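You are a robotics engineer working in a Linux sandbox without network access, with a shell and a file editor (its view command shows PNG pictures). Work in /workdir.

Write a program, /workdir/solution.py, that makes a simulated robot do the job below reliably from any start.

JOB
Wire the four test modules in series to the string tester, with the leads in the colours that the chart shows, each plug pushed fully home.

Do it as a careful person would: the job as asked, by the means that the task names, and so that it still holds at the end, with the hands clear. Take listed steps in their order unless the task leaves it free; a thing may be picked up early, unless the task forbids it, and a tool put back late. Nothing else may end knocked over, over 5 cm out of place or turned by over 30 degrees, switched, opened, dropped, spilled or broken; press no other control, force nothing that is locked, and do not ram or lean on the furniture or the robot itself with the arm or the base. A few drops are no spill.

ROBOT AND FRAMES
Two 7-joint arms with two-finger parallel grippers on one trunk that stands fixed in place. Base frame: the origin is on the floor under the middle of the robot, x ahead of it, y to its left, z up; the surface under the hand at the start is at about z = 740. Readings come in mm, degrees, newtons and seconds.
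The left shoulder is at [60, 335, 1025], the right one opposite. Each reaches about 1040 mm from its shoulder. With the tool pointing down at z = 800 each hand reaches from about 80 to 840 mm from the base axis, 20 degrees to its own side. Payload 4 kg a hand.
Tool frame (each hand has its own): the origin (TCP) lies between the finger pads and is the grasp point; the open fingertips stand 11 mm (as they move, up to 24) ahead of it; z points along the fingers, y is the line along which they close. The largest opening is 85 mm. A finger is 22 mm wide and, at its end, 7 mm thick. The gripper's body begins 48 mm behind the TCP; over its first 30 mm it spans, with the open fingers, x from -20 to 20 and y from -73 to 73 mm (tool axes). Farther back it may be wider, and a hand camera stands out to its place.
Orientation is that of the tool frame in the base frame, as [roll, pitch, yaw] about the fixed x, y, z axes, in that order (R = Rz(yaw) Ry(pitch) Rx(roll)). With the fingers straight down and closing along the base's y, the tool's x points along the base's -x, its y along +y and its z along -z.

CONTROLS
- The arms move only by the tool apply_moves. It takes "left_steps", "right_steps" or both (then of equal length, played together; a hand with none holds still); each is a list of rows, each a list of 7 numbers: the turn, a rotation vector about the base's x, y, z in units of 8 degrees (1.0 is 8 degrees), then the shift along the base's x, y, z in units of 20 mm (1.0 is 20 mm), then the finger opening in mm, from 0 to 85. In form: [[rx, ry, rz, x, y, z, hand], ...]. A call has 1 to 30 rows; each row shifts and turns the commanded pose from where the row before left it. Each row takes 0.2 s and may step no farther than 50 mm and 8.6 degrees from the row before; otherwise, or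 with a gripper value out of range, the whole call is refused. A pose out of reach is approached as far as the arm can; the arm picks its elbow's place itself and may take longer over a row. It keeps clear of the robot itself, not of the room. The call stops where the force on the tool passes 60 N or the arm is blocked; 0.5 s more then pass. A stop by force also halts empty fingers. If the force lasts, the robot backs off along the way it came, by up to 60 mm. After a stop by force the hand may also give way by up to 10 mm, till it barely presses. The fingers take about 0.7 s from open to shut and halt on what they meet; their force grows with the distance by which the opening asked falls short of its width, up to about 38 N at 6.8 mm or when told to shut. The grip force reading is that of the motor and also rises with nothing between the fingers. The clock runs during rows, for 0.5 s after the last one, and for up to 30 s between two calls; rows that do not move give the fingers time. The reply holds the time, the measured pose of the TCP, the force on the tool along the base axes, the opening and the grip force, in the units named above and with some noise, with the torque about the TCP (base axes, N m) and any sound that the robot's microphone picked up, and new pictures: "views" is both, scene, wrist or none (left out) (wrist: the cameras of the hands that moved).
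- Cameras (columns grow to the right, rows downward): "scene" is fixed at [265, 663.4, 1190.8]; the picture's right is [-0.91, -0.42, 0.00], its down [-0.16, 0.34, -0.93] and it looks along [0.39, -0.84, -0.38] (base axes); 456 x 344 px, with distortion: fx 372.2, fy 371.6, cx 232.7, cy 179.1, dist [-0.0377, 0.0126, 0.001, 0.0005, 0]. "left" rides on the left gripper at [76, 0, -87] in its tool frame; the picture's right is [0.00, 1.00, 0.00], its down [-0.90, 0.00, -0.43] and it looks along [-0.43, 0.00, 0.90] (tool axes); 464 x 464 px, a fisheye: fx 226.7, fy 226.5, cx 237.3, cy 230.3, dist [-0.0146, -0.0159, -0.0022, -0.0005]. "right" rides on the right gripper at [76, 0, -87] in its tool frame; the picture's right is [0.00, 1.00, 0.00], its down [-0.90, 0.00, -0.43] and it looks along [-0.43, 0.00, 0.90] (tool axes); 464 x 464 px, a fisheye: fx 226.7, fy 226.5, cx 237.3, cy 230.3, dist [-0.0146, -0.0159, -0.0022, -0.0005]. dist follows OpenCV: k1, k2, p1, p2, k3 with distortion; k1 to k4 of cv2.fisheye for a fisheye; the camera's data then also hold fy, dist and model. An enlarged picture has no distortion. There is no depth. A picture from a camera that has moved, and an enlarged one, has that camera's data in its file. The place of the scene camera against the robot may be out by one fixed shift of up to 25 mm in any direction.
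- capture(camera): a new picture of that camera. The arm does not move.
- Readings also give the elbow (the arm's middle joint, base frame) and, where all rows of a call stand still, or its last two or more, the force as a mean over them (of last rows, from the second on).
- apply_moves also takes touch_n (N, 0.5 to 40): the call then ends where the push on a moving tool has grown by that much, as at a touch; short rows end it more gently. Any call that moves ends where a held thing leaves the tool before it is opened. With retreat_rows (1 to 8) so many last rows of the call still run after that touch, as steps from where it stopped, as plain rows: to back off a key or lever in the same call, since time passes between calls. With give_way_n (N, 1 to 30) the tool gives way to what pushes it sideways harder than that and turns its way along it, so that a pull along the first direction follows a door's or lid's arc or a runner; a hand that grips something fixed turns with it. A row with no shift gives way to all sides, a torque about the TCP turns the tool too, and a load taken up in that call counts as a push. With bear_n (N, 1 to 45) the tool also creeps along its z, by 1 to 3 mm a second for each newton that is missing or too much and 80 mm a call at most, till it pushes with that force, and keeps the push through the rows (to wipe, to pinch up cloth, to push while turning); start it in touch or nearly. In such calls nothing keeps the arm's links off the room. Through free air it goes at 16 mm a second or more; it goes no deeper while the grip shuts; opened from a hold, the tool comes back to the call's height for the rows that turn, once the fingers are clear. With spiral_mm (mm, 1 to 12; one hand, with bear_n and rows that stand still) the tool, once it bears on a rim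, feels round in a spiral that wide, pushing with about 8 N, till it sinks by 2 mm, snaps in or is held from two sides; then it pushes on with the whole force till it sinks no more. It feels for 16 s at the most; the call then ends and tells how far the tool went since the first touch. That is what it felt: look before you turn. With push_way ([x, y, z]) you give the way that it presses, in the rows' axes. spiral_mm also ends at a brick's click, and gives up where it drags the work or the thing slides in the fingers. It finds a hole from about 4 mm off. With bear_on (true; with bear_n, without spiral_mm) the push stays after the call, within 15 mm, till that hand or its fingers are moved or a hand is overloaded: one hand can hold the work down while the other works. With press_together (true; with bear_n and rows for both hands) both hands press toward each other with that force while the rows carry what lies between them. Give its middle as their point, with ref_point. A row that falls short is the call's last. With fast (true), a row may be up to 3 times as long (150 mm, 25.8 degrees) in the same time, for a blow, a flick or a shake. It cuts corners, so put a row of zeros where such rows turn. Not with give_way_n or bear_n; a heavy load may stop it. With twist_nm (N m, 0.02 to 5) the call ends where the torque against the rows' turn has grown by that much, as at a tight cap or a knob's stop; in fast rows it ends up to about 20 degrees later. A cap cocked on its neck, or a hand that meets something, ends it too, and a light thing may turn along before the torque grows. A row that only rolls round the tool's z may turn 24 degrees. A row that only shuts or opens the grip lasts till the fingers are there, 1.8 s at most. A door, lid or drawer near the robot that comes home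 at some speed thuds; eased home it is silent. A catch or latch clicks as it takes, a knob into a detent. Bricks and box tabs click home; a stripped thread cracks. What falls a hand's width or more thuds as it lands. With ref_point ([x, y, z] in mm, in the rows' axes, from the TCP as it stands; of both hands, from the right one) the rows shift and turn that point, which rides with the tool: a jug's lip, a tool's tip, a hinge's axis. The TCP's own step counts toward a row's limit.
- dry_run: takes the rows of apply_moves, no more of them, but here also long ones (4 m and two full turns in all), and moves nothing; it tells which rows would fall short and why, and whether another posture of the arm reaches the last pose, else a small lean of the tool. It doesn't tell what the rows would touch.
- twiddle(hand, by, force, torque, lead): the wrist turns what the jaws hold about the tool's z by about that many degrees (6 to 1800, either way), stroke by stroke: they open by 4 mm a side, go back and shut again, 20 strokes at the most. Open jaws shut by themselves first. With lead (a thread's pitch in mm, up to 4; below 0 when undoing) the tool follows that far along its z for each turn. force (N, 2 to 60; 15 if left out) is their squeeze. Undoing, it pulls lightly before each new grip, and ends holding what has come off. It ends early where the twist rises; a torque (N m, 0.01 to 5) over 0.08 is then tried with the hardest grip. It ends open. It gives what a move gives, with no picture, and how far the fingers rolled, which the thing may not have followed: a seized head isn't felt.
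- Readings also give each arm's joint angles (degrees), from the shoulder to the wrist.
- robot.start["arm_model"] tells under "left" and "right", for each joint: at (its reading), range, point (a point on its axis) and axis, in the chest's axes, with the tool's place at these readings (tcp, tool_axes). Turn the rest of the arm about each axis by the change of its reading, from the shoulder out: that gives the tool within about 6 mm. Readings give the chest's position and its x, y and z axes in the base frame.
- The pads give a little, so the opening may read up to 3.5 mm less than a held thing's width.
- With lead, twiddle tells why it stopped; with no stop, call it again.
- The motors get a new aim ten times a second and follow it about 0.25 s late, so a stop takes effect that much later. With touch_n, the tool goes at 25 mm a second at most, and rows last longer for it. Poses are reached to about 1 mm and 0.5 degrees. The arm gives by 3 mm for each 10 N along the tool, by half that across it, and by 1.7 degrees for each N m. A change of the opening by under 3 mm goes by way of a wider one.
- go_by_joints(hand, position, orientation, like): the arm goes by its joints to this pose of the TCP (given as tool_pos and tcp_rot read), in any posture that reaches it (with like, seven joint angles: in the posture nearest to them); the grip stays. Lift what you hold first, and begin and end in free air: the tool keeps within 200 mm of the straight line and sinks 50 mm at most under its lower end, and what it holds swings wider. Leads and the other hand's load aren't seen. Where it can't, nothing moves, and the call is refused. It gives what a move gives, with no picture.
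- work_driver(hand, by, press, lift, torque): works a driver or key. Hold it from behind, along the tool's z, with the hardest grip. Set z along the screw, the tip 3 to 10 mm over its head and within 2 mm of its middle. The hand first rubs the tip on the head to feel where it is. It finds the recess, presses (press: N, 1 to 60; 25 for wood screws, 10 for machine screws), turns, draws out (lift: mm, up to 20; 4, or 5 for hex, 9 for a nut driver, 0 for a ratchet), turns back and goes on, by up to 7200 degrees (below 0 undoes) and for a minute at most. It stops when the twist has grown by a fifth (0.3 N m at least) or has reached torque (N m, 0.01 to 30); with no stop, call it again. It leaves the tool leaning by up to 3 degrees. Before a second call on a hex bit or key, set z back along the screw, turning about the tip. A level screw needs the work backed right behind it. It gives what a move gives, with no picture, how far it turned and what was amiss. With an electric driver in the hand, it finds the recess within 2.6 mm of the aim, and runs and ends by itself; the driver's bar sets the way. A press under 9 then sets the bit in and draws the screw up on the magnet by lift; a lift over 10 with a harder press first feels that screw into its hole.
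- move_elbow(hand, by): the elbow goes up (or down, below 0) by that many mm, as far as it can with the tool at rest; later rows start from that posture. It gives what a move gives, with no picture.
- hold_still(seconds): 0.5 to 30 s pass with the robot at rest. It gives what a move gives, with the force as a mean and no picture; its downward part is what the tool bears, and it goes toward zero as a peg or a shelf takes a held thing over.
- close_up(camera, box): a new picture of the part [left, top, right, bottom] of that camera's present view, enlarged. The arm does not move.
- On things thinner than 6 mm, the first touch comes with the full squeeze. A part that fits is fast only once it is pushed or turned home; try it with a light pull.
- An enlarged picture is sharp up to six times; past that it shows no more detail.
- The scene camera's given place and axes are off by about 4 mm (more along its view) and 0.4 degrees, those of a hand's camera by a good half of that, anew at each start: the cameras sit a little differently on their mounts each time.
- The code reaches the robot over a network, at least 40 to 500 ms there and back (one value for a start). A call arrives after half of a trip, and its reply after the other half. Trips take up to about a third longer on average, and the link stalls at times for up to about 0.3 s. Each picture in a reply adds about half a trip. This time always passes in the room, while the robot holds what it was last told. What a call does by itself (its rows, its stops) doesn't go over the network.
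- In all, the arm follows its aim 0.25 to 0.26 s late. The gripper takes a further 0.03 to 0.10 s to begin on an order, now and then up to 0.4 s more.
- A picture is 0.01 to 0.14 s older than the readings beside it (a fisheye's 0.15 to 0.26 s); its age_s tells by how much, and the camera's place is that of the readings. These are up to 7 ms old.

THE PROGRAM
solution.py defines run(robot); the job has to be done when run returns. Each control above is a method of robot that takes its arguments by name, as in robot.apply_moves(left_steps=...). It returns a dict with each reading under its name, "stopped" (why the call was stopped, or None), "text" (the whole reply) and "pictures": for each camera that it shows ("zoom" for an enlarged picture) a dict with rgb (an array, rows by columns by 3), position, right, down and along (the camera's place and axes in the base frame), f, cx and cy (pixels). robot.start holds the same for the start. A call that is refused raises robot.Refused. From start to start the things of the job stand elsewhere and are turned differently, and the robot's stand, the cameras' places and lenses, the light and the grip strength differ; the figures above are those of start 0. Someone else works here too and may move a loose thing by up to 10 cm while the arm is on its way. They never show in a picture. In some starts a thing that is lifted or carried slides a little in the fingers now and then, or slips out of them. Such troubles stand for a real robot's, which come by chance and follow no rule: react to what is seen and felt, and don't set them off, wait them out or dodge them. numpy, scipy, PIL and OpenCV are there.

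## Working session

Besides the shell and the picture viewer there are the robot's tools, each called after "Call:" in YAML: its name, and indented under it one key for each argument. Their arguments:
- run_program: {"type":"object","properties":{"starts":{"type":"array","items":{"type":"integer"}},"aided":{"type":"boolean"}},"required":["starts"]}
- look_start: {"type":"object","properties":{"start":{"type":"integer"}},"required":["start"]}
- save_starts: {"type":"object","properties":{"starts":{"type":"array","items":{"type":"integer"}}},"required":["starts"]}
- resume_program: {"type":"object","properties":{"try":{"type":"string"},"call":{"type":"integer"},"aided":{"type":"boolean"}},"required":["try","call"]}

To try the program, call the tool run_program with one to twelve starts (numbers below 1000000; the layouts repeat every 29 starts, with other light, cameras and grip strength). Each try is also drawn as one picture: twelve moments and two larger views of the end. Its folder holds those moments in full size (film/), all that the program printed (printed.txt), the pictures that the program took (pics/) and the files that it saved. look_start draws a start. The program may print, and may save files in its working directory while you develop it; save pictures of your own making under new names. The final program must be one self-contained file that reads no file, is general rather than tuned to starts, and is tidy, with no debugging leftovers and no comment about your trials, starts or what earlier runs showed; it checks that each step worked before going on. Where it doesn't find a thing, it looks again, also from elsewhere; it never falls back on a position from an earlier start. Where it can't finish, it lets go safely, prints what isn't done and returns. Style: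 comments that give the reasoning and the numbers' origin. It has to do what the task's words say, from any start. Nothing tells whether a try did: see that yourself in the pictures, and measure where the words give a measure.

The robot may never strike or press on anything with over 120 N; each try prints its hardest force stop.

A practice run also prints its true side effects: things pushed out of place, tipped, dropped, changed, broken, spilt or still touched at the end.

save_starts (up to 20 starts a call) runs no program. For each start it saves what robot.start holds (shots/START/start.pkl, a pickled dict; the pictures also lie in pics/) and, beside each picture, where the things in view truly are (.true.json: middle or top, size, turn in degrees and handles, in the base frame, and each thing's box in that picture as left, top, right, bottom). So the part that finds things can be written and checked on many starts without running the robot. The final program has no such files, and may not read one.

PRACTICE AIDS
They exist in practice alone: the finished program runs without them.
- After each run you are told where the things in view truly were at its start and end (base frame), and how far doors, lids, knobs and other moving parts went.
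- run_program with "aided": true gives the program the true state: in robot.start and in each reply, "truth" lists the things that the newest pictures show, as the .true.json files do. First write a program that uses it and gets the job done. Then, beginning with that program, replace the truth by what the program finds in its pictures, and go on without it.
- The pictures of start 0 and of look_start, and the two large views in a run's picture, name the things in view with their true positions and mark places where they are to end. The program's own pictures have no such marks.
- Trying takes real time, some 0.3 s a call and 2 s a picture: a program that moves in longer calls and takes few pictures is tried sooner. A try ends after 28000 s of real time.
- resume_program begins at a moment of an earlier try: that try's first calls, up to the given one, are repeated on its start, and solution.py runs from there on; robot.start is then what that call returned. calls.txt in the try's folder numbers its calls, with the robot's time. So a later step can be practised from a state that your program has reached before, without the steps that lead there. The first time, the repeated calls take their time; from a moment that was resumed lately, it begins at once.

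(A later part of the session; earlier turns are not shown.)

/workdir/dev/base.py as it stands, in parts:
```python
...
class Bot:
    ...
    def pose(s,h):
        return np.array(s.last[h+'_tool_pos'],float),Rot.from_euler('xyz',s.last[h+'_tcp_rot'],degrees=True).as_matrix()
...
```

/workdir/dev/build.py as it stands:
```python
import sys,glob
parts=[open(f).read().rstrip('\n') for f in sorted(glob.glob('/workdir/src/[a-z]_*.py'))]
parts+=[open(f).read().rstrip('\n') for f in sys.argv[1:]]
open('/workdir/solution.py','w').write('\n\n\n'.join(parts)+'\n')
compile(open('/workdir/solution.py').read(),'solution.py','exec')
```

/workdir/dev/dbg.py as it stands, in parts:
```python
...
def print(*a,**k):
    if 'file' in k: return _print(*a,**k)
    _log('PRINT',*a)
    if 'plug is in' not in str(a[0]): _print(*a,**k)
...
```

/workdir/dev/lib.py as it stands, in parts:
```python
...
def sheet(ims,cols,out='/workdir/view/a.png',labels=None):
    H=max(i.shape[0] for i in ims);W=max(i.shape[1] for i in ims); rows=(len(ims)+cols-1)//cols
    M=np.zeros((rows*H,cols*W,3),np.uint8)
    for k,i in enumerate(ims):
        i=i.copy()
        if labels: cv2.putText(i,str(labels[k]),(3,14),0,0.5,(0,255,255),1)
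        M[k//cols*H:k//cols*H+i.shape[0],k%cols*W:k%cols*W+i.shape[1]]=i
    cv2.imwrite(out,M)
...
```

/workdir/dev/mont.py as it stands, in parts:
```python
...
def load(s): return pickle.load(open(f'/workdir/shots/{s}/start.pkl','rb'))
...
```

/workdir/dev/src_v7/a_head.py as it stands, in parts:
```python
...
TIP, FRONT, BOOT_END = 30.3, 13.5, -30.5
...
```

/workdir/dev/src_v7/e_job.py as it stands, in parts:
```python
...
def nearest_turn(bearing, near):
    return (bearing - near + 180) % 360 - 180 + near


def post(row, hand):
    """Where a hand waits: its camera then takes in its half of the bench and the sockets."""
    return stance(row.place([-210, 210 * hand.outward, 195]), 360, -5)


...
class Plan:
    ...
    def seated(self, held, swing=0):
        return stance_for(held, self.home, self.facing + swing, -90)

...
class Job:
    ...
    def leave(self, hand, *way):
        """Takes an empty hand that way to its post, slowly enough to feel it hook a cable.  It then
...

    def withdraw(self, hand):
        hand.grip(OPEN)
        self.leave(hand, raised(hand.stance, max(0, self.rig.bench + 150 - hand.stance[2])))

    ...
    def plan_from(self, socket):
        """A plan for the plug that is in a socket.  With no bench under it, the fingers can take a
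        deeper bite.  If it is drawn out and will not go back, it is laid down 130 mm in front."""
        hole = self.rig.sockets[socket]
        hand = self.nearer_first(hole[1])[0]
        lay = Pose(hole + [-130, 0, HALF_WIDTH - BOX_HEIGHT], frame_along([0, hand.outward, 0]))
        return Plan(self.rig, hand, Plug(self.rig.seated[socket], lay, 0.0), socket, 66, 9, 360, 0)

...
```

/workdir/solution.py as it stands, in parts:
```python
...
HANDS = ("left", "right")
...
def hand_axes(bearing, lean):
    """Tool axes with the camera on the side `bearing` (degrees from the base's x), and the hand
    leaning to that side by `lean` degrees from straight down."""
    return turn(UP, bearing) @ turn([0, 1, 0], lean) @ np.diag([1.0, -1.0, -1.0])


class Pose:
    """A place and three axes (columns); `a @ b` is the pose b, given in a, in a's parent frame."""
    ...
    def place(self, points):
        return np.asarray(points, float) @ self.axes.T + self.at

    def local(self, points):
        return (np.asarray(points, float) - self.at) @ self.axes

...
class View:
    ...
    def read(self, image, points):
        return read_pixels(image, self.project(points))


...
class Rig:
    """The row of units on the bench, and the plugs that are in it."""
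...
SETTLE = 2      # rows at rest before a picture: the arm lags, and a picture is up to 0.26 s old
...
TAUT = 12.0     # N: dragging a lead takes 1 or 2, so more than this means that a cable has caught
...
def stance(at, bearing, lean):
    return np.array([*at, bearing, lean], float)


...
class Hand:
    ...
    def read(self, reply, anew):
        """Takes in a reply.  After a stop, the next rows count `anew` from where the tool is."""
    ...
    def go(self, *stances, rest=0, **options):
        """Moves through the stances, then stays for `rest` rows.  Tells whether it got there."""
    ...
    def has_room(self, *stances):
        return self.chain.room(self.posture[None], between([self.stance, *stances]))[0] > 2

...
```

View /workdir/view/a.png

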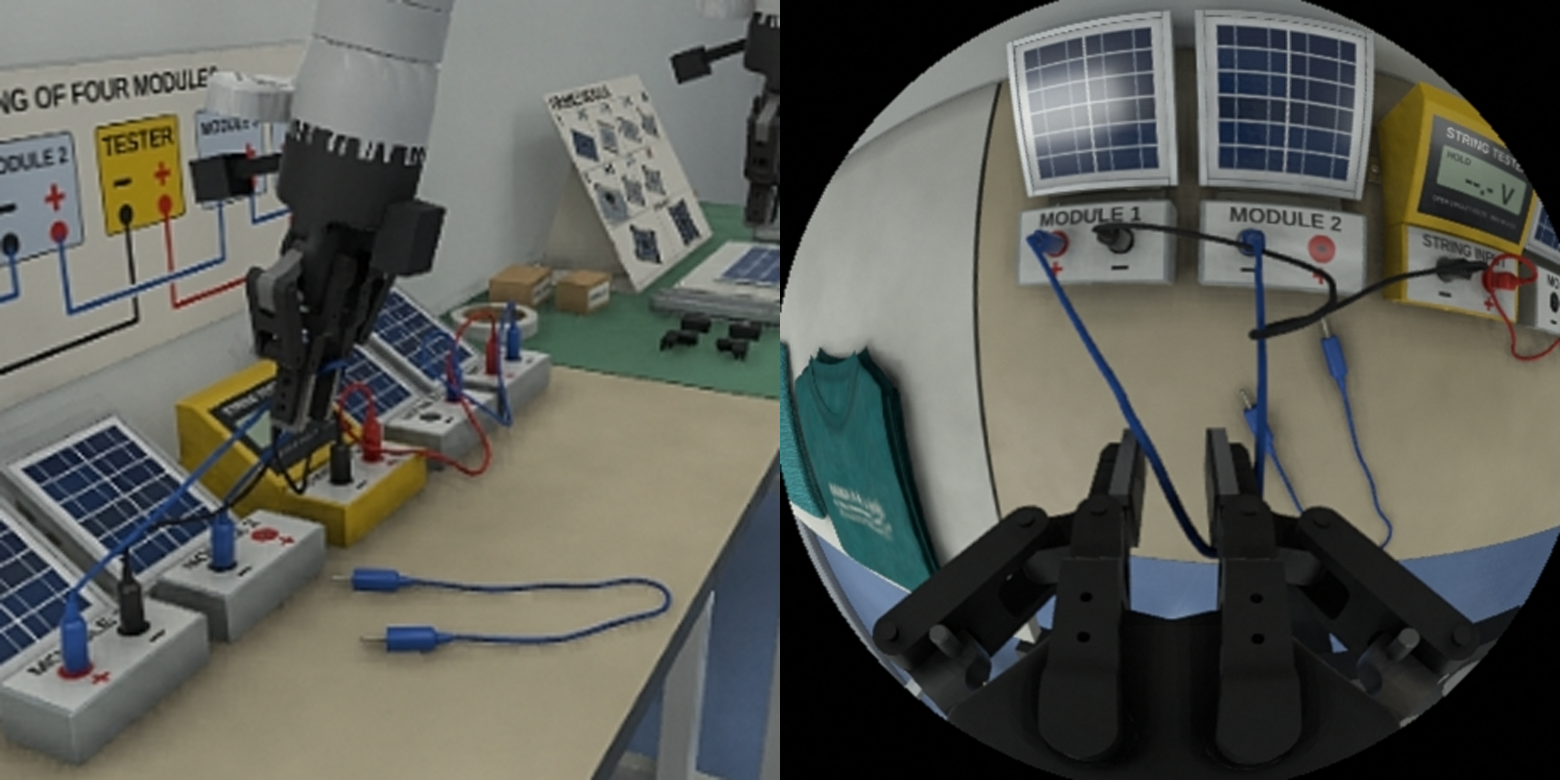

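```bash
cd /workdir && sed -n 49,80p solution.py; sed -n 622,653p solution.py; grep -n "def leave" -r src; cat dev/dbg.py | head -80
```

```text
class Failed(Exception):
    """A step did not work; the text says which."""


def unit(v):
    v = np.asarray(v, float)
    return v / np.maximum(np.linalg.norm(v, axis=-1, keepdims=True), 1e-9)


def turn(axis, degrees):
    return Rotation.from_rotvec(unit(axis) * np.radians(degrees)).as_matrix()


def rotvec(matrix):
    return Rotation.from_matrix(matrix).as_rotvec()


def frame_along(axis, up=UP):
    """Axes (as columns) whose x is `axis` and whose z is as near to `up` as can be."""
    x = unit(axis)
    y = np.cross(up, x)
    y = unit(y if np.linalg.norm(y) > 1e-3 else np.cross([1.0, 0.0, 0.0], x))
    return np.column_stack([x, y, np.cross(x, y)])


def hand_axes(bearing, lean):
    """Tool axes with the camera on the side `bearing` (degrees from the base's x), and the hand
    leaning to that side by `lean` degrees from straight down."""
    return turn(UP, bearing) @ turn([0, 1, 0], lean) @ np.diag([1.0, -1.0, -1.0])


class Pose:
# close along a level line, so no other orientation is needed.

OPEN = 22.0     # leaves 4 mm to either side of a plug, and fits in between a lead's two plugs
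CAMERA = np.array([76.0, 0.0, -87.0])       # in the tool frame
SIGHT = np.array([-0.23, 0.0, 0.97])        # 12 degrees above its axis, clear of the fingers
SETTLE = 2      # rows at rest before a picture: the arm lags, and a picture is up to 0.26 s old
HIGH = BENCH_Z + 230    # by its joints the arm may dip 50 mm; from here that clears every cable
TAUT = 12.0     # N: dragging a lead takes 1 or 2, so more than this means that a cable has caught
ROOM = 8.0      # degrees to spare at the joints, for the arm does not move quite as foreseen


def stance(at, bearing, lean):
    return np.array([*at, bearing, lean], float)


def pose_of(where):
    return Pose(where[:3], hand_axes(*where[3:]))


def raised(where, by):
    return where + [0, 0, by, 0, 0]


def between(stances, step=45.0, swing=8.0):
    """Stances along straight legs through the given ones, at most a row (50 mm, 8.6 deg) apart."""
    path = []
    for a, b in zip(stances, stances[1:]):
        rows = max(np.linalg.norm((b - a)[:3]) / step, np.linalg.norm((b - a)[3:]) / swing, 1)
        path.extend(np.linspace(a, b, int(np.ceil(rows)) + 1)[1:])
    return path


src/e_job.py:311:    def leave(self, hand, *way):
# ---- debugging tail (never part of the final program)
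import time as _time, json as _json, pickle as _pickle
np.set_printoptions(precision=2,suppress=True,linewidth=220)
_LOG=open('dbg.txt','w'); _T0=_time.time(); _S={'n':0,'clock':0,'truth':[],'last':{}}
def _log(*a):
    print(f"[{_S['n']:3d} {_S['clock']:5.0f}s {_time.time()-_T0:5.0f}r]",*a,file=_LOG,flush=True)
def _pl(p):
    b,q=angles_of(p.pose.axes[:,0]); tt=[np.array(t['centre']) for t in _S['truth'] if t['name']==p.colour+' banana plug']
    e=''
    if tt: t=min(tt,key=lambda t:np.linalg.norm(t-p.pose.at)); e=f" err{(p.pose.at-t).round(1)}"
    return f"{p.colour}{p.pose.at.round(1)} b{b:.0f} p{q:.0f} s{p.score:.2f}{e}"
class _Spy:
    def __init__(s,r): s._r=r; s.start=r.start; s.Refused=r.Refused
    def __getattr__(s,k):
        f=getattr(s._r,k)
        def g(**kw):
            try: o=f(**kw)
            except s._r.Refused as e: _log('REFUSED',k,e); raise
            _S['n']+=1; _S['clock']=o.get('clock',_S['clock'])
            if 'left_tool_pos' in o: _S['last']=o
            if o.get('truth'): _S['truth']=o['truth']
            ex=[l[:200] for l in o['text'].split('\n') if any(w in l for w in('heard','stopped','out of reach','first touch','short','slid','left the'))]
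            if ex: _log('   >>',k,' | '.join(ex))
            if 'bear_n' in kw: _log('   bear from',_S['prev'][[a for a in kw if '_steps' in a][0][:-6]+'_tool_pos']+np.array(kw.get('ref_point',[0,0,0])))
            if _S.get('verbose') and k=='apply_moves':
                sd=[a for a in kw if '_steps' in a][0][:-6]; _log('     mv',len(kw[sd+'_steps']),o[sd+'_tool_pos'],'F',o[sd+'_force'],'w',o[sd+'_opening'])
            _S['prev']=_S['last']
            if k=='go_by_joints': _log('   joints',kw['hand'],np.round(kw['like']),'->',np.round(o[kw['hand']+'_joint angles']))
            for cam,p in (o.get('pictures') or {}).items():
                _S['pic']=_S.get('pic',0)+1
                cv2.imwrite(f"p{_S['n']:03d}.png",np.asarray(p['rgb'])[:,:,::-1])
                _json.dump({**{a:(np.asarray(b).tolist() if not isinstance(b,str) else b) for a,b in p.items() if a!='rgb'},'side':kw.get('camera'),'truth':o.get('truth'),'tool':[_S['last'].get(kw.get('camera','')+x) for x in('_tool_pos','_tcp_rot')]},open(f"p{_S['n']:03d}.json",'w'))
            return o
        return g
def _wrap(cls,name,after):
    f=getattr(cls,name) if cls else globals()[name]
    def g(*a,**k):
        o=f(*a,**k); after(o,*a,**k); return o
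    if cls: setattr(cls,name,g)
    else: globals()[name]=g
def _setup(o,j,*a):
    _log('rig',j.rig.row.at,np.degrees(rotvec(j.rig.row.axes)),[h.mount.at-CAMERA for h in j.hands],{k[-3:]:int(v[1]) for k,v in j.rig.sockets.items()})
    _pickle.dump(({h.side:{'mount':(h.mount.at,h.mount.axes),'gain':h.gain} for h in j.hands},j.rig.row.at,j.rig.row.axes),open('cal.pkl','wb'))
_wrap(Job,'set_up',_setup)
def _cal(o,row,m,sights):
    r=[]
    for side,v,n,px in sights:
        v.pose=v.tool@o[1][side]; d=o[0].place(DISC_PLACES[n]); r.append(np.linalg.norm(v.project(d)-px)*v.mm_per_pixel(d))
    _log('cal',len(r),np.round(r,2))
_wrap(None,'calibrate',_cal)
_wrap(Job,'survey',lambda o,j,*a:_log('survey','; '.join(_pl(p) for p in j.loose)))
_wrap(None,'measure_plug',lambda o,v,*a,**k:_log('  measure',len(v),_pl(o)))
_wrap(Job,'choices',lambda o,j:_log('NEXT',*([_pl(o[0][1]),o[0][2],'clutter %.2f'%j.clutter(o[0][1]),'swept %.1f'%j.swept_up(o[0][0],[p for p in o[0][0].ends if p in j.loose],o[0][3])] if o else [])))
_wrap(Job,'plan',lambda o,j,p,sock:_log('  plan',sock,*([o[0].hand.side,o[0].angle,o[0].skew,o[0].grasp.round(),'repose' if o[1] is not None else ''] if o else ['NONE',_pl(p)])))
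_wrap(Job,'pick',lambda o,j,*a:_log('  picked w',o.hand.width,'err',o.hand.pose.at-o.grasp[:3],(o.angle,round(float(23*np.sin(np.radians(o.angle))+11*np.cos(np.radians(o.angle))+(o.held.axes.T@o.held.at)[2]),1))))
_wrap(Job,'move_aside',lambda o,j,l,p:(_log('  ASIDE',_pl(p),'->',o and _pl(o)),_print('aside')))
_wrap(Job,'shift_lead',lambda o,j,g,d:o and _log('  SHIFT',g.round(),d.round()))
_wrap(Job,'fish',lambda o,j,l:(_log('  FISH',_pl(l.ends[0])),_print('fish')))
_wrap(Job,'replug',lambda o,j,l,s,*a:(_log('  REPLUG',s),_print('replug')))
_wrap(Job,'cable_across',lambda o,j,h,s,c:o is not None and _log('  CABLE',s,o))
_wrap(Job,'sweep',lambda o,j,p,h,w:_log('  SWEEP',np.round(w,1)))
_wrap(Job,'untwist',lambda o,j,s:(_log('  UNTWIST',s),_print('untwist')))
_wrap(Job,'inspect',lambda o,j:_log('INSPECT',o))
def _held(o,v,c,e,x):
    _log('  held',e.local(o.pose.at),np.degrees(rotvec(e.axes.T@o.pose.axes)),_pl(o))
_wrap(None,'measure_held',_held)
def _push(o,j,plan,held):
    h=plan.hand; P=h.pose@held
    _log('  push',o,'off',P.at-plan.home,'tilt',P.axes[:2,0]*57,'F',h.reply[h.side+'_force'],'w',h.width,'SNAP' if 'snap' in h.reply['text'] else '',[t['centre'][2] for t in _S['truth'] if 'plug' in t['name'] and np.linalg.norm(np.array(t['centre'])-plan.home)<20])
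_wrap(Job,'push_in',_push)
_wrap(Job,'proud',lambda o,j,v,s,c:_log('  proud',s,o,[t['centre'] for t in _S['truth'] if 'plug' in t['name'] and np.linalg.norm(np.array(t['centre'])-j.rig.sockets[s])<40]))
_run=run; _print=print
def print(*a,**k):
    if 'file' in k: return _print(*a,**k)
    _log('PRINT',*a)
    if 'plug is in' not in str(a[0]): _print(*a,**k)
def run(robot):
    r=_Spy(robot); _run(r)
    r.capture(camera='left'); r.capture(camera='right'); r.capture(camera='scene')
    L=[];cur=None
```

```bash
cd /workdir && python3 - <<'EOF'
import re
p='src/e_job.py'; s=open(p).read()
old=s[s.index('    def leave(self, hand, *way):'):s.index('    def withdraw(self, hand):')]
new='''    def leave(self, hand, *way):
        """Takes an empty hand that way to its post, slowly enough to feel it hook a cable.

        It then goes low in front of the row, which slackens the cable, and backs away along its
        fingers.  Leaning 60 degrees they point the way that the cable pulls, so the loop slides off
        their tips; if the arm has no room for that they point down, so that it can drop off."""
        row = self.rig.row
        y = row.local(hand.pose.at)[1]
        for aside in (0, 60, -60, 0, 0):
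            if hand.go(*way, post(row, hand), rest=SETTLE, touch_n=TAUT) or not hand.reply["stopped"]:
                return
            for lean in (-60, -35, 0):
                low = stance(row.place([-110, y + aside, 70]), 360, lean)
                way = [low, low - [*(130 * hand_axes(360, lean)[:, 2]), 0, 0]]
                if hand.has_room(*way, post(row, hand)):
                    break

'''
open(p,'w').write(s.replace(old,new))
EOF
cat > dev/hook.py <<'EOF'
# python3 dev/hook.py START ROWX ROWY SOCKET BODY -> solution.py that tests leaving from a resumed moment
import sys,pickle,json,subprocess,numpy as np
st=pickle.load(open(f'/workdir/shots/{int(sys.argv[1])%29}/start.pkl','rb'))
keep={k:st[k] for k in ('arm_model','chest position','chest axes')}
js=json.dumps(keep,default=lambda a:np.asarray(a).tolist())
open('/tmp/hook_tail.py','w').write(f'''
import json as _json
class _P:
    def __init__(s,r): s._r=r; s.Refused=r.Refused
    def __getattr__(s,k):
        f=getattr(s._r,k)
        def g(**kw):
            o=f(**kw)
            if k in('apply_moves','go_by_joints'):
                print(k,np.round(o['left_tool_pos']),np.round(o['left_tcp_rot']),'F',o['left_force'],(o['stopped'] or '')[:70])
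                s._r.capture(camera='left')
            return o
        return g
def run(robot):
    r=_P(robot)
    o=dict(robot.hold_still(seconds=0.5)); o['pictures']={{s:robot.capture(camera=s)['pictures'][s] for s in HANDS}}
    r.start={{**_json.loads({js!r}),**o}}
    job=Job(r)
    for h in job.hands: h.stance[3]=nearest_turn(h.stance[3],360)
    job.rig=Rig(Pose([{sys.argv[2]},{sys.argv[3]},776.0],np.eye(3)),np.array([1,0,0,1,0,1,0,1,1,0.]))
    socket={sys.argv[4]!r}; job.rig.seated[socket]='blue'
    plan=job.plan_from(socket); hand=plan.hand; row=job.rig.row
    {sys.argv[5]}
    print('end',hand.stance.round(),post(row,hand))
''')
subprocess.run(['python3','/workdir/dev/build.py','/tmp/hook_tail.py'])
EOF
python3 dev/hook.py 323 698.0 -5.0 "module 2 -" "job.back_out(plan)" && tail -12 solution.py | cut -c1-150
```

```text
        return g
def run(robot):
    r=_P(robot)
    o=dict(robot.hold_still(seconds=0.5)); o['pictures']={s:robot.capture(camera=s)['pictures'][s] for s in HANDS}
    r.start={**_json.loads('{"arm_model": {"left": {"at": [-0.83, 20.3, -38.92, 85.69, 12.85, 78.55, 141.07], "range": [[-175.0, 175.0], [-126.0, 126.
    job=Job(r)
    for h in job.hands: h.stance[3]=nearest_turn(h.stance[3],360)
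    job.rig=Rig(Pose([698.0,-5.0,776.0],np.eye(3)),np.array([1,0,0,1,0,1,0,1,1,0.]))
    socket='module 2 -'; job.rig.seated[socket]='blue'
    plan=job.plan_from(socket); hand=plan.hand; row=job.rig.row
    job.back_out(plan)
    print('end',hand.stance.round(),post(row,hand))
```

Call:
resume_program:
  try: "046_start323"
  call: 263

```text
start 323: the program ran to its end; ended at 645 s after 7 calls; force stops 0; side effects: none; picture: runs/048_start323/film.png
truly, at the start (base frame, mm): black tester lead middle [550.0, 148.0, 743.0]; black banana plug middle [461.0, 259.0, 747.0], turned 36.0 degrees; black banana plug middle [495.0, 282.0, 747.0], turned 42.0 degrees; red tester lead middle [525.0, -225.0, 743.0]; red banana plug middle [491.0, -365.0, 747.0], turned 127.0 degrees; red banana plug middle [533.0, -369.0, 747.0], turned 54.0 degrees; blue link lead middle [568.0, 123.0, 745.0]; blue banana plug middle [568.0, 246.0, 747.0], turned -91.0 degrees; blue banana plug middle [608.0, 238.0, 747.0], turned 28.0 degrees; blue link lead middle [600.0, -37.0, 743.0]; blue banana plug middle [597.0, 88.0, 747.0], turned 15.0 degrees; blue banana plug middle [639.0, 76.0, 747.0], turned 144.0 degrees; blue link lead middle [557.0, -203.0, 758.0]; blue banana plug middle [557.0, -322.0, 747.0], turned -178.0 degrees; blue banana plug middle [592.0, -318.0, 747.0], turned -158.0 degrees
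truly, at the end (base frame, mm): black tester lead middle [692.0, 128.0, 816.0]; black banana plug middle [698.0, 265.0, 790.0], turned 64.0 degrees; black banana plug middle [698.0, 20.0, 790.0], turned -16.0 degrees; red tester lead middle [683.0, -121.0, 799.0]; red banana plug middle [698.0, -275.0, 790.0], turned 179.0 degrees; red banana plug middle [698.0, -30.0, 790.0], turned 179.0 degrees; blue link lead middle [670.0, 191.0, 820.0]; blue banana plug middle [698.0, 315.0, 790.0], turned -10.0 degrees; blue banana plug middle [698.0, 175.0, 790.0], turned 90.0 degrees; blue link lead middle [490.0, 69.0, 743.0]; blue banana plug middle [562.0, 160.0, 747.0], turned 98.0 degrees; blue banana plug middle [621.0, 103.0, 747.0], turned -30.0 degrees; blue link lead middle [684.0, -219.0, 804.0]; blue banana plug middle [698.0, -185.0, 790.0], turned -179.0 degrees; blue banana plug middle [698.0, -325.0, 790.0], turned 0.0 degrees; corner cap middle [517.0, -550.0, 747.0], turned 4.0 degrees
apply_moves [683. 167. 802.] [179. -66.  28.] F [0.4, 2.2, 0.7] 
apply_moves [488. 204. 974.] [180.  -5.   0.] F [0.3, 0.3, 0.2] 
end [488. 205. 971. 360.  -5.] [488. 205. 971. 360.  -5.]
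```

```bash
cd /workdir && cp dev/final_v7.py solution.py && md5sum solution.py && ls runs | tail -1 && ls runs/$(ls runs | tail -1)/pics | grep png | tail -12
```

```text
9c57e59424cc030b9244d300bc44215b  solution.py
048_start323
308_left.png
309_right.png
311_left.png
313_left.png
```

```bash
cd /workdir && python3 dev/hook.py 323 698.0 -5.0 "module 2 -" "print(robot.start['text'][:330]); job.leave(hand)"
```

```text
(no output)
```

Call:
resume_program:
  try: "046_start323"
  call: 265

```text
start 323: the program ran to its end; ended at 671 s after 11 calls; force stops 0; side effects: none; picture: runs/049_start323/film.png
truly, at the start (base frame, mm): black tester lead middle [550.0, 148.0, 743.0]; black banana plug middle [461.0, 259.0, 747.0], turned 36.0 degrees; black banana plug middle [495.0, 282.0, 747.0], turned 42.0 degrees; red tester lead middle [525.0, -225.0, 743.0]; red banana plug middle [491.0, -365.0, 747.0], turned 127.0 degrees; red banana plug middle [533.0, -369.0, 747.0], turned 54.0 degrees; blue link lead middle [568.0, 123.0, 745.0]; blue banana plug middle [568.0, 246.0, 747.0], turned -91.0 degrees; blue banana plug middle [608.0, 238.0, 747.0], turned 28.0 degrees; blue link lead middle [600.0, -37.0, 743.0]; blue banana plug middle [597.0, 88.0, 747.0], turned 15.0 degrees; blue banana plug middle [639.0, 76.0, 747.0], turned 144.0 degrees; blue link lead middle [557.0, -203.0, 758.0]; blue banana plug middle [557.0, -322.0, 747.0], turned -178.0 degrees; blue banana plug middle [592.0, -318.0, 747.0], turned -158.0 degrees
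truly, at the end (base frame, mm): black tester lead middle [674.0, 139.0, 825.0]; black banana plug middle [698.0, 265.0, 790.0], turned 63.0 degrees; black banana plug middle [698.0, 20.0, 790.0], turned -16.0 degrees; red tester lead middle [683.0, -121.0, 799.0]; red banana plug middle [698.0, -275.0, 790.0], turned 179.0 degrees; red banana plug middle [698.0, -30.0, 790.0], turned 179.0 degrees; blue link lead middle [639.0, 204.0, 839.0]; blue banana plug middle [698.0, 315.0, 791.0], turned -31.0 degrees; blue banana plug middle [698.0, 175.0, 790.0], turned 91.0 degrees; blue link lead middle [490.0, 69.0, 743.0]; blue banana plug middle [562.0, 160.0, 747.0], turned 98.0 degrees; blue banana plug middle [621.0, 103.0, 747.0], turned -30.0 degrees; blue link lead middle [684.0, -219.0, 804.0]; blue banana plug middle [698.0, -185.0, 790.0], turned -179.0 degrees; blue banana plug middle [698.0, -325.0, 790.0], turned 0.0 degrees; corner cap middle [517.0, -550.0, 747.0], turned 4.0 degrees
clock: 634.0
left_tool_pos: [617.5, 159.2, 893.9]
left_tcp_rot: [-179.8, -32.5, 28.8]
left_force: [3.2, 5.2, -3.7]
left_ft_torque: [-0.04, 0.07, 0.05]
left_opening: 20.9
left_grasp_force: 0.1
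left_joint angles: [-1.7, 51.5, -59.2, 94.2, -97.9, -73.3, 67.1]
left_elbow: [386.1, 345.4, 1289.1]
right_tool_pos: [438.5, -254.7, 982.0]
apply_moves [590. 182. 908.] [-180.  -26.   22.] F [5.5, 6.8, -4.0] stopped in row 2 (left hand): the force on the tool changed by as much
apply_moves [581. 172. 867.] [-179.  -35.    1.] F [5.7, 7.2, -2.3] stopped in row 5 (left hand): the force on the tool changed by as much
apply_moves [543. 219. 913.] [-180.  -36.   -0.] F [6.3, 0.9, -2.6] stopped in row 5 (left hand): the force on the tool changed by as much
apply_moves [485. 204. 972.] [180.  -5.  -0.] F [-0.3, 0.5, -0.1] 
end [488. 205. 971. 360.  -5.] [488. 205. 971. 360.  -5.]
```

```bash
cd /workdir && cp dev/final_v7.py solution.py && md5sum solution.py && ls runs | tail -1 && ls runs/$(ls runs | tail -1)/pics | grep png | tail -12
```

```text
9c57e59424cc030b9244d300bc44215b  solution.py
049_start323
311_left.png
312_right.png
314_left.png
316_left.png
318_left.png
321_left.png
```

```bash
cd /workdir && md5sum solution.py && cd dev && python3 -c "
from lib import *
fs=[f'/workdir/runs/049_start323/pics/{n}_left.png' for n in (311,314,316,318,321)]
sheet([cv2.imread(f) for f in fs],3,labels=[f.split('/')[-1][:-4] for f in fs])"
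```

```text
9c57e59424cc030b9244d300bc44215b  solution.py
```

View /workdir/view/a.png

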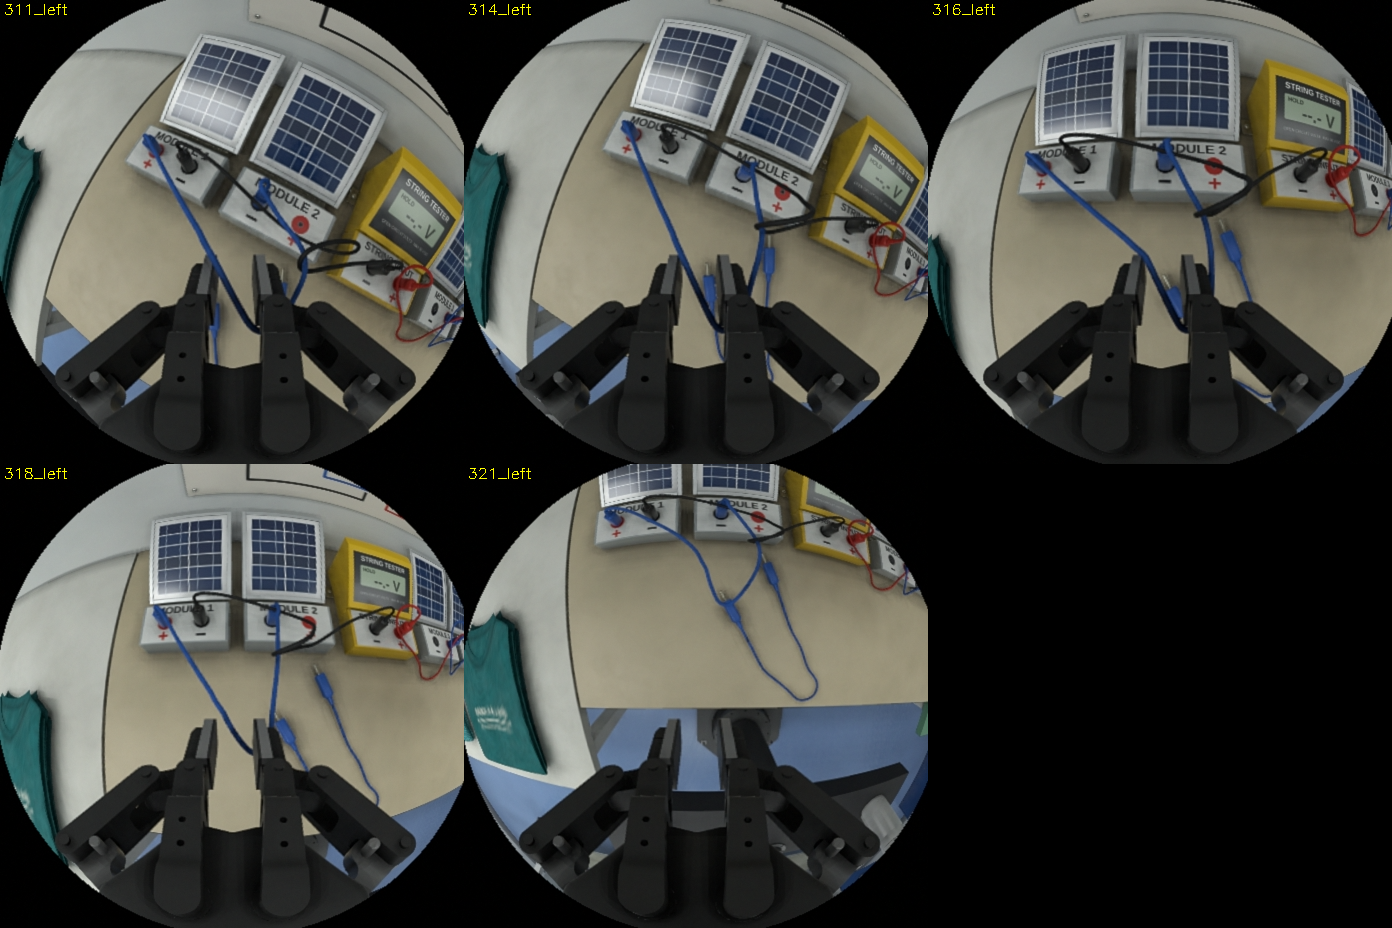

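```bash
cd /workdir && python3 - <<'EOF'
p='src/e_job.py'; s=open(p).read()
old=s[s.index('    def leave(self, hand, *way):'):s.index('    def withdraw(self, hand):')]
new='''    def leave(self, hand, *way):
        """Takes an empty hand that way to its post, slowly enough to feel it hook a cable.

        It then points its fingers at the plugs' tops, as flat as the arm allows, and backs away
        along them.  The cable pulls that same way, so its loop slides off over the fingertips."""
        row = self.rig.row
        y = row.local(hand.pose.at)[1]
        for aside in (0, 60, -60, 0, 0):
            if hand.go(*way, post(row, hand), rest=SETTLE, touch_n=TAUT) or not hand.reply["stopped"]:
                return
            tops = row.place([-30, y + aside, FRONT - BOOT_END])
            for lean in (-60, -45, -30, -15):
                # From where a loop is slack to beyond its reach, which is about 220 mm.
                way = [stance(tops - back * hand_axes(360, lean)[:, 2], 360, lean) for back in (80, 230)]
                if hand.has_room(*way, post(row, hand)):
                    break

'''
open(p,'w').write(s.replace(old,new))
EOF
python3 dev/hook.py 323 698.0 -5.0 "module 2 -" "job.leave(hand)"
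```

```text
(no output)
```

Call:
resume_program:
  try: "046_start323"
  call: 265

```text
start 323: the program ran to its end; ended at 657 s after 9 calls; force stops 0; side effects: none; picture: runs/050_start323/film.png
truly, at the start (base frame, mm): black tester lead middle [550.0, 148.0, 743.0]; black banana plug middle [461.0, 259.0, 747.0], turned 36.0 degrees; black banana plug middle [495.0, 282.0, 747.0], turned 42.0 degrees; red tester lead middle [525.0, -225.0, 743.0]; red banana plug middle [491.0, -365.0, 747.0], turned 127.0 degrees; red banana plug middle [533.0, -369.0, 747.0], turned 54.0 degrees; blue link lead middle [568.0, 123.0, 745.0]; blue banana plug middle [568.0, 246.0, 747.0], turned -91.0 degrees; blue banana plug middle [608.0, 238.0, 747.0], turned 28.0 degrees; blue link lead middle [600.0, -37.0, 743.0]; blue banana plug middle [597.0, 88.0, 747.0], turned 15.0 degrees; blue banana plug middle [639.0, 76.0, 747.0], turned 144.0 degrees; blue link lead middle [557.0, -203.0, 758.0]; blue banana plug middle [557.0, -322.0, 747.0], turned -178.0 degrees; blue banana plug middle [592.0, -318.0, 747.0], turned -158.0 degrees
truly, at the end (base frame, mm): black tester lead middle [677.0, 134.0, 825.0]; black banana plug middle [698.0, 265.0, 790.0], turned 63.0 degrees; black banana plug middle [698.0, 20.0, 790.0], turned -16.0 degrees; red tester lead middle [683.0, -121.0, 799.0]; red banana plug middle [698.0, -275.0, 790.0], turned 179.0 degrees; red banana plug middle [698.0, -30.0, 790.0], turned 179.0 degrees; blue link lead middle [655.0, 195.0, 836.0]; blue banana plug middle [698.0, 315.0, 791.0], turned -16.0 degrees; blue banana plug middle [698.0, 175.0, 790.0], turned 91.0 degrees; blue link lead middle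 [490.0, 69.0, 743.0]; blue banana plug middle [562.0, 160.0, 747.0], turned 98.0 degrees; blue banana plug middle [621.0, 103.0, 747.0], turned -30.0 degrees; blue link lead middle [684.0, -219.0, 804.0]; blue banana plug middle [698.0, -185.0, 790.0], turned -179.0 degrees; blue banana plug middle [698.0, -325.0, 790.0], turned 0.0 degrees; corner cap middle [517.0, -550.0, 747.0], turned 4.0 degrees
apply_moves [589. 184. 910.] [-179.  -26.   21.] F [5.8, 7.0, -4.4] stopped in row 2 (left hand): the force on the tool changed by as much
apply_moves [596. 172. 891.] [-179.  -45.    1.] F [4.4, 7.1, -3.6] stopped in row 5 (left hand): the force on the tool changed by as much
apply_moves [486. 200. 972.] [179.  -5.  -0.] F [-0.1, 0.1, 0.1] 
end [488. 205. 971. 360.  -5.] [488. 205. 971. 360.  -5.]
```

Call:
resume_program:
  try: "046_start323"
  call: 269

```text
start 323: the program ran to its end; ended at 667 s after 7 calls; force stops 1, the hardest at 67 N; side effects: none; picture: runs/051_start323/film.png
truly, at the start (base frame, mm): black tester lead middle [550.0, 148.0, 743.0]; black banana plug middle [461.0, 259.0, 747.0], turned 36.0 degrees; black banana plug middle [495.0, 282.0, 747.0], turned 42.0 degrees; red tester lead middle [525.0, -225.0, 743.0]; red banana plug middle [491.0, -365.0, 747.0], turned 127.0 degrees; red banana plug middle [533.0, -369.0, 747.0], turned 54.0 degrees; blue link lead middle [568.0, 123.0, 745.0]; blue banana plug middle [568.0, 246.0, 747.0], turned -91.0 degrees; blue banana plug middle [608.0, 238.0, 747.0], turned 28.0 degrees; blue link lead middle [600.0, -37.0, 743.0]; blue banana plug middle [597.0, 88.0, 747.0], turned 15.0 degrees; blue banana plug middle [639.0, 76.0, 747.0], turned 144.0 degrees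; blue link lead middle [557.0, -203.0, 758.0]; blue banana plug middle [557.0, -322.0, 747.0], turned -178.0 degrees; blue banana plug middle [592.0, -318.0, 747.0], turned -158.0 degrees
truly, at the end (base frame, mm): black tester lead middle [677.0, 139.0, 828.0]; black banana plug middle [698.0, 265.0, 790.0], turned 63.0 degrees; black banana plug middle [698.0, 20.0, 790.0], turned -16.0 degrees; red tester lead middle [683.0, -121.0, 799.0]; red banana plug middle [698.0, -275.0, 790.0], turned 179.0 degrees; red banana plug middle [698.0, -30.0, 790.0], turned 179.0 degrees; blue link lead middle [641.0, 201.0, 847.0]; blue banana plug middle [698.0, 315.0, 791.0], turned -36.0 degrees; blue banana plug middle [698.0, 175.0, 792.0], turned 96.0 degrees; blue link lead middle [490.0, 69.0, 743.0]; blue banana plug middle [562.0, 160.0, 747.0], turned 98.0 degrees; blue banana plug middle [621.0, 103.0, 747.0], turned -30.0 degrees; blue link lead middle [684.0, -219.0, 804.0]; blue banana plug middle [698.0, -185.0, 790.0], turned -179.0 degrees; blue banana plug middle [698.0, -325.0, 790.0], turned 0.0 degrees; corner cap middle [517.0, -550.0, 747.0], turned 4.0 degrees
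apply_moves [594. 208. 930.] [-175.  -11.    2.] F [8.0, 0.0, -8.2] stopped in row 1 (left hand): the force on the tool changed by as much
apply_moves [485. 203. 975.] [180.  -5.  -1.] F [-0.2, 0.8, 0.2] 
end [488. 205. 971. 360.  -5.] [488. 205. 971. 360.  -5.]
```

```bash
cd /workdir && cp dev/final_v7.py solution.py && md5sum solution.py && ls runs | tail -2
```

```text
9c57e59424cc030b9244d300bc44215b  solution.py
050_start323
051_start323
```

```bash
cd /workdir && python3 dev/build.py && cp solution.py dev/final_v8.py && rm -rf dev/src_v8 && cp -r src dev/src_v8 && md5sum solution.py && diff dev/final_v7.py solution.py; awk 'length>110' solution.py | wc -l; tail -9 solution.py
```

```text
d6fa7d58772633ef3ede009e4c27ab49  solution.py
1154,1155c1154,1157
<         """Takes an empty hand that way to its post, slowly enough to feel it hook a cable.  It then
<         goes low in front of the row with its fingers down, so that the cable can drop off."""
---
>         """Takes an empty hand that way to its post, slowly enough to feel it hook a cable.
> 
>         It then points its fingers at the plugs' tops, as flat as the arm allows, and backs away
>         along them.  The cable pulls that same way, so its loop slides off over the fingertips."""
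1158c1160
<         for aside in (0, 60, -60, 0):
---
>         for aside in (0, 60, -60, 0, 0):
1161c1163,1168
<             way = [stance(row.place([-120, y + aside, 70]), 360, 0)]
---
>             tops = row.place([-30, y + aside, FRONT - BOOT_END])
>             for lean in (-60, -45, -30, -15):
>                 # From where a loop is slack to beyond its reach, which is about 220 mm.
>                 way = [stance(tops - back * hand_axes(360, lean)[:, 2], 360, lean) for back in (80, 230)]
>                 if hand.has_room(*way, post(row, hand)):
>                     break
0


def run(robot):
    job = Job(robot)
    try:
        job.work()
    except (Failed, robot.Refused) as failure:
        print(f"Stopped, as {failure}.  Not done:", ", ".join(job.missing()) or "the last check of the plugs")
    job.clear_off()
```

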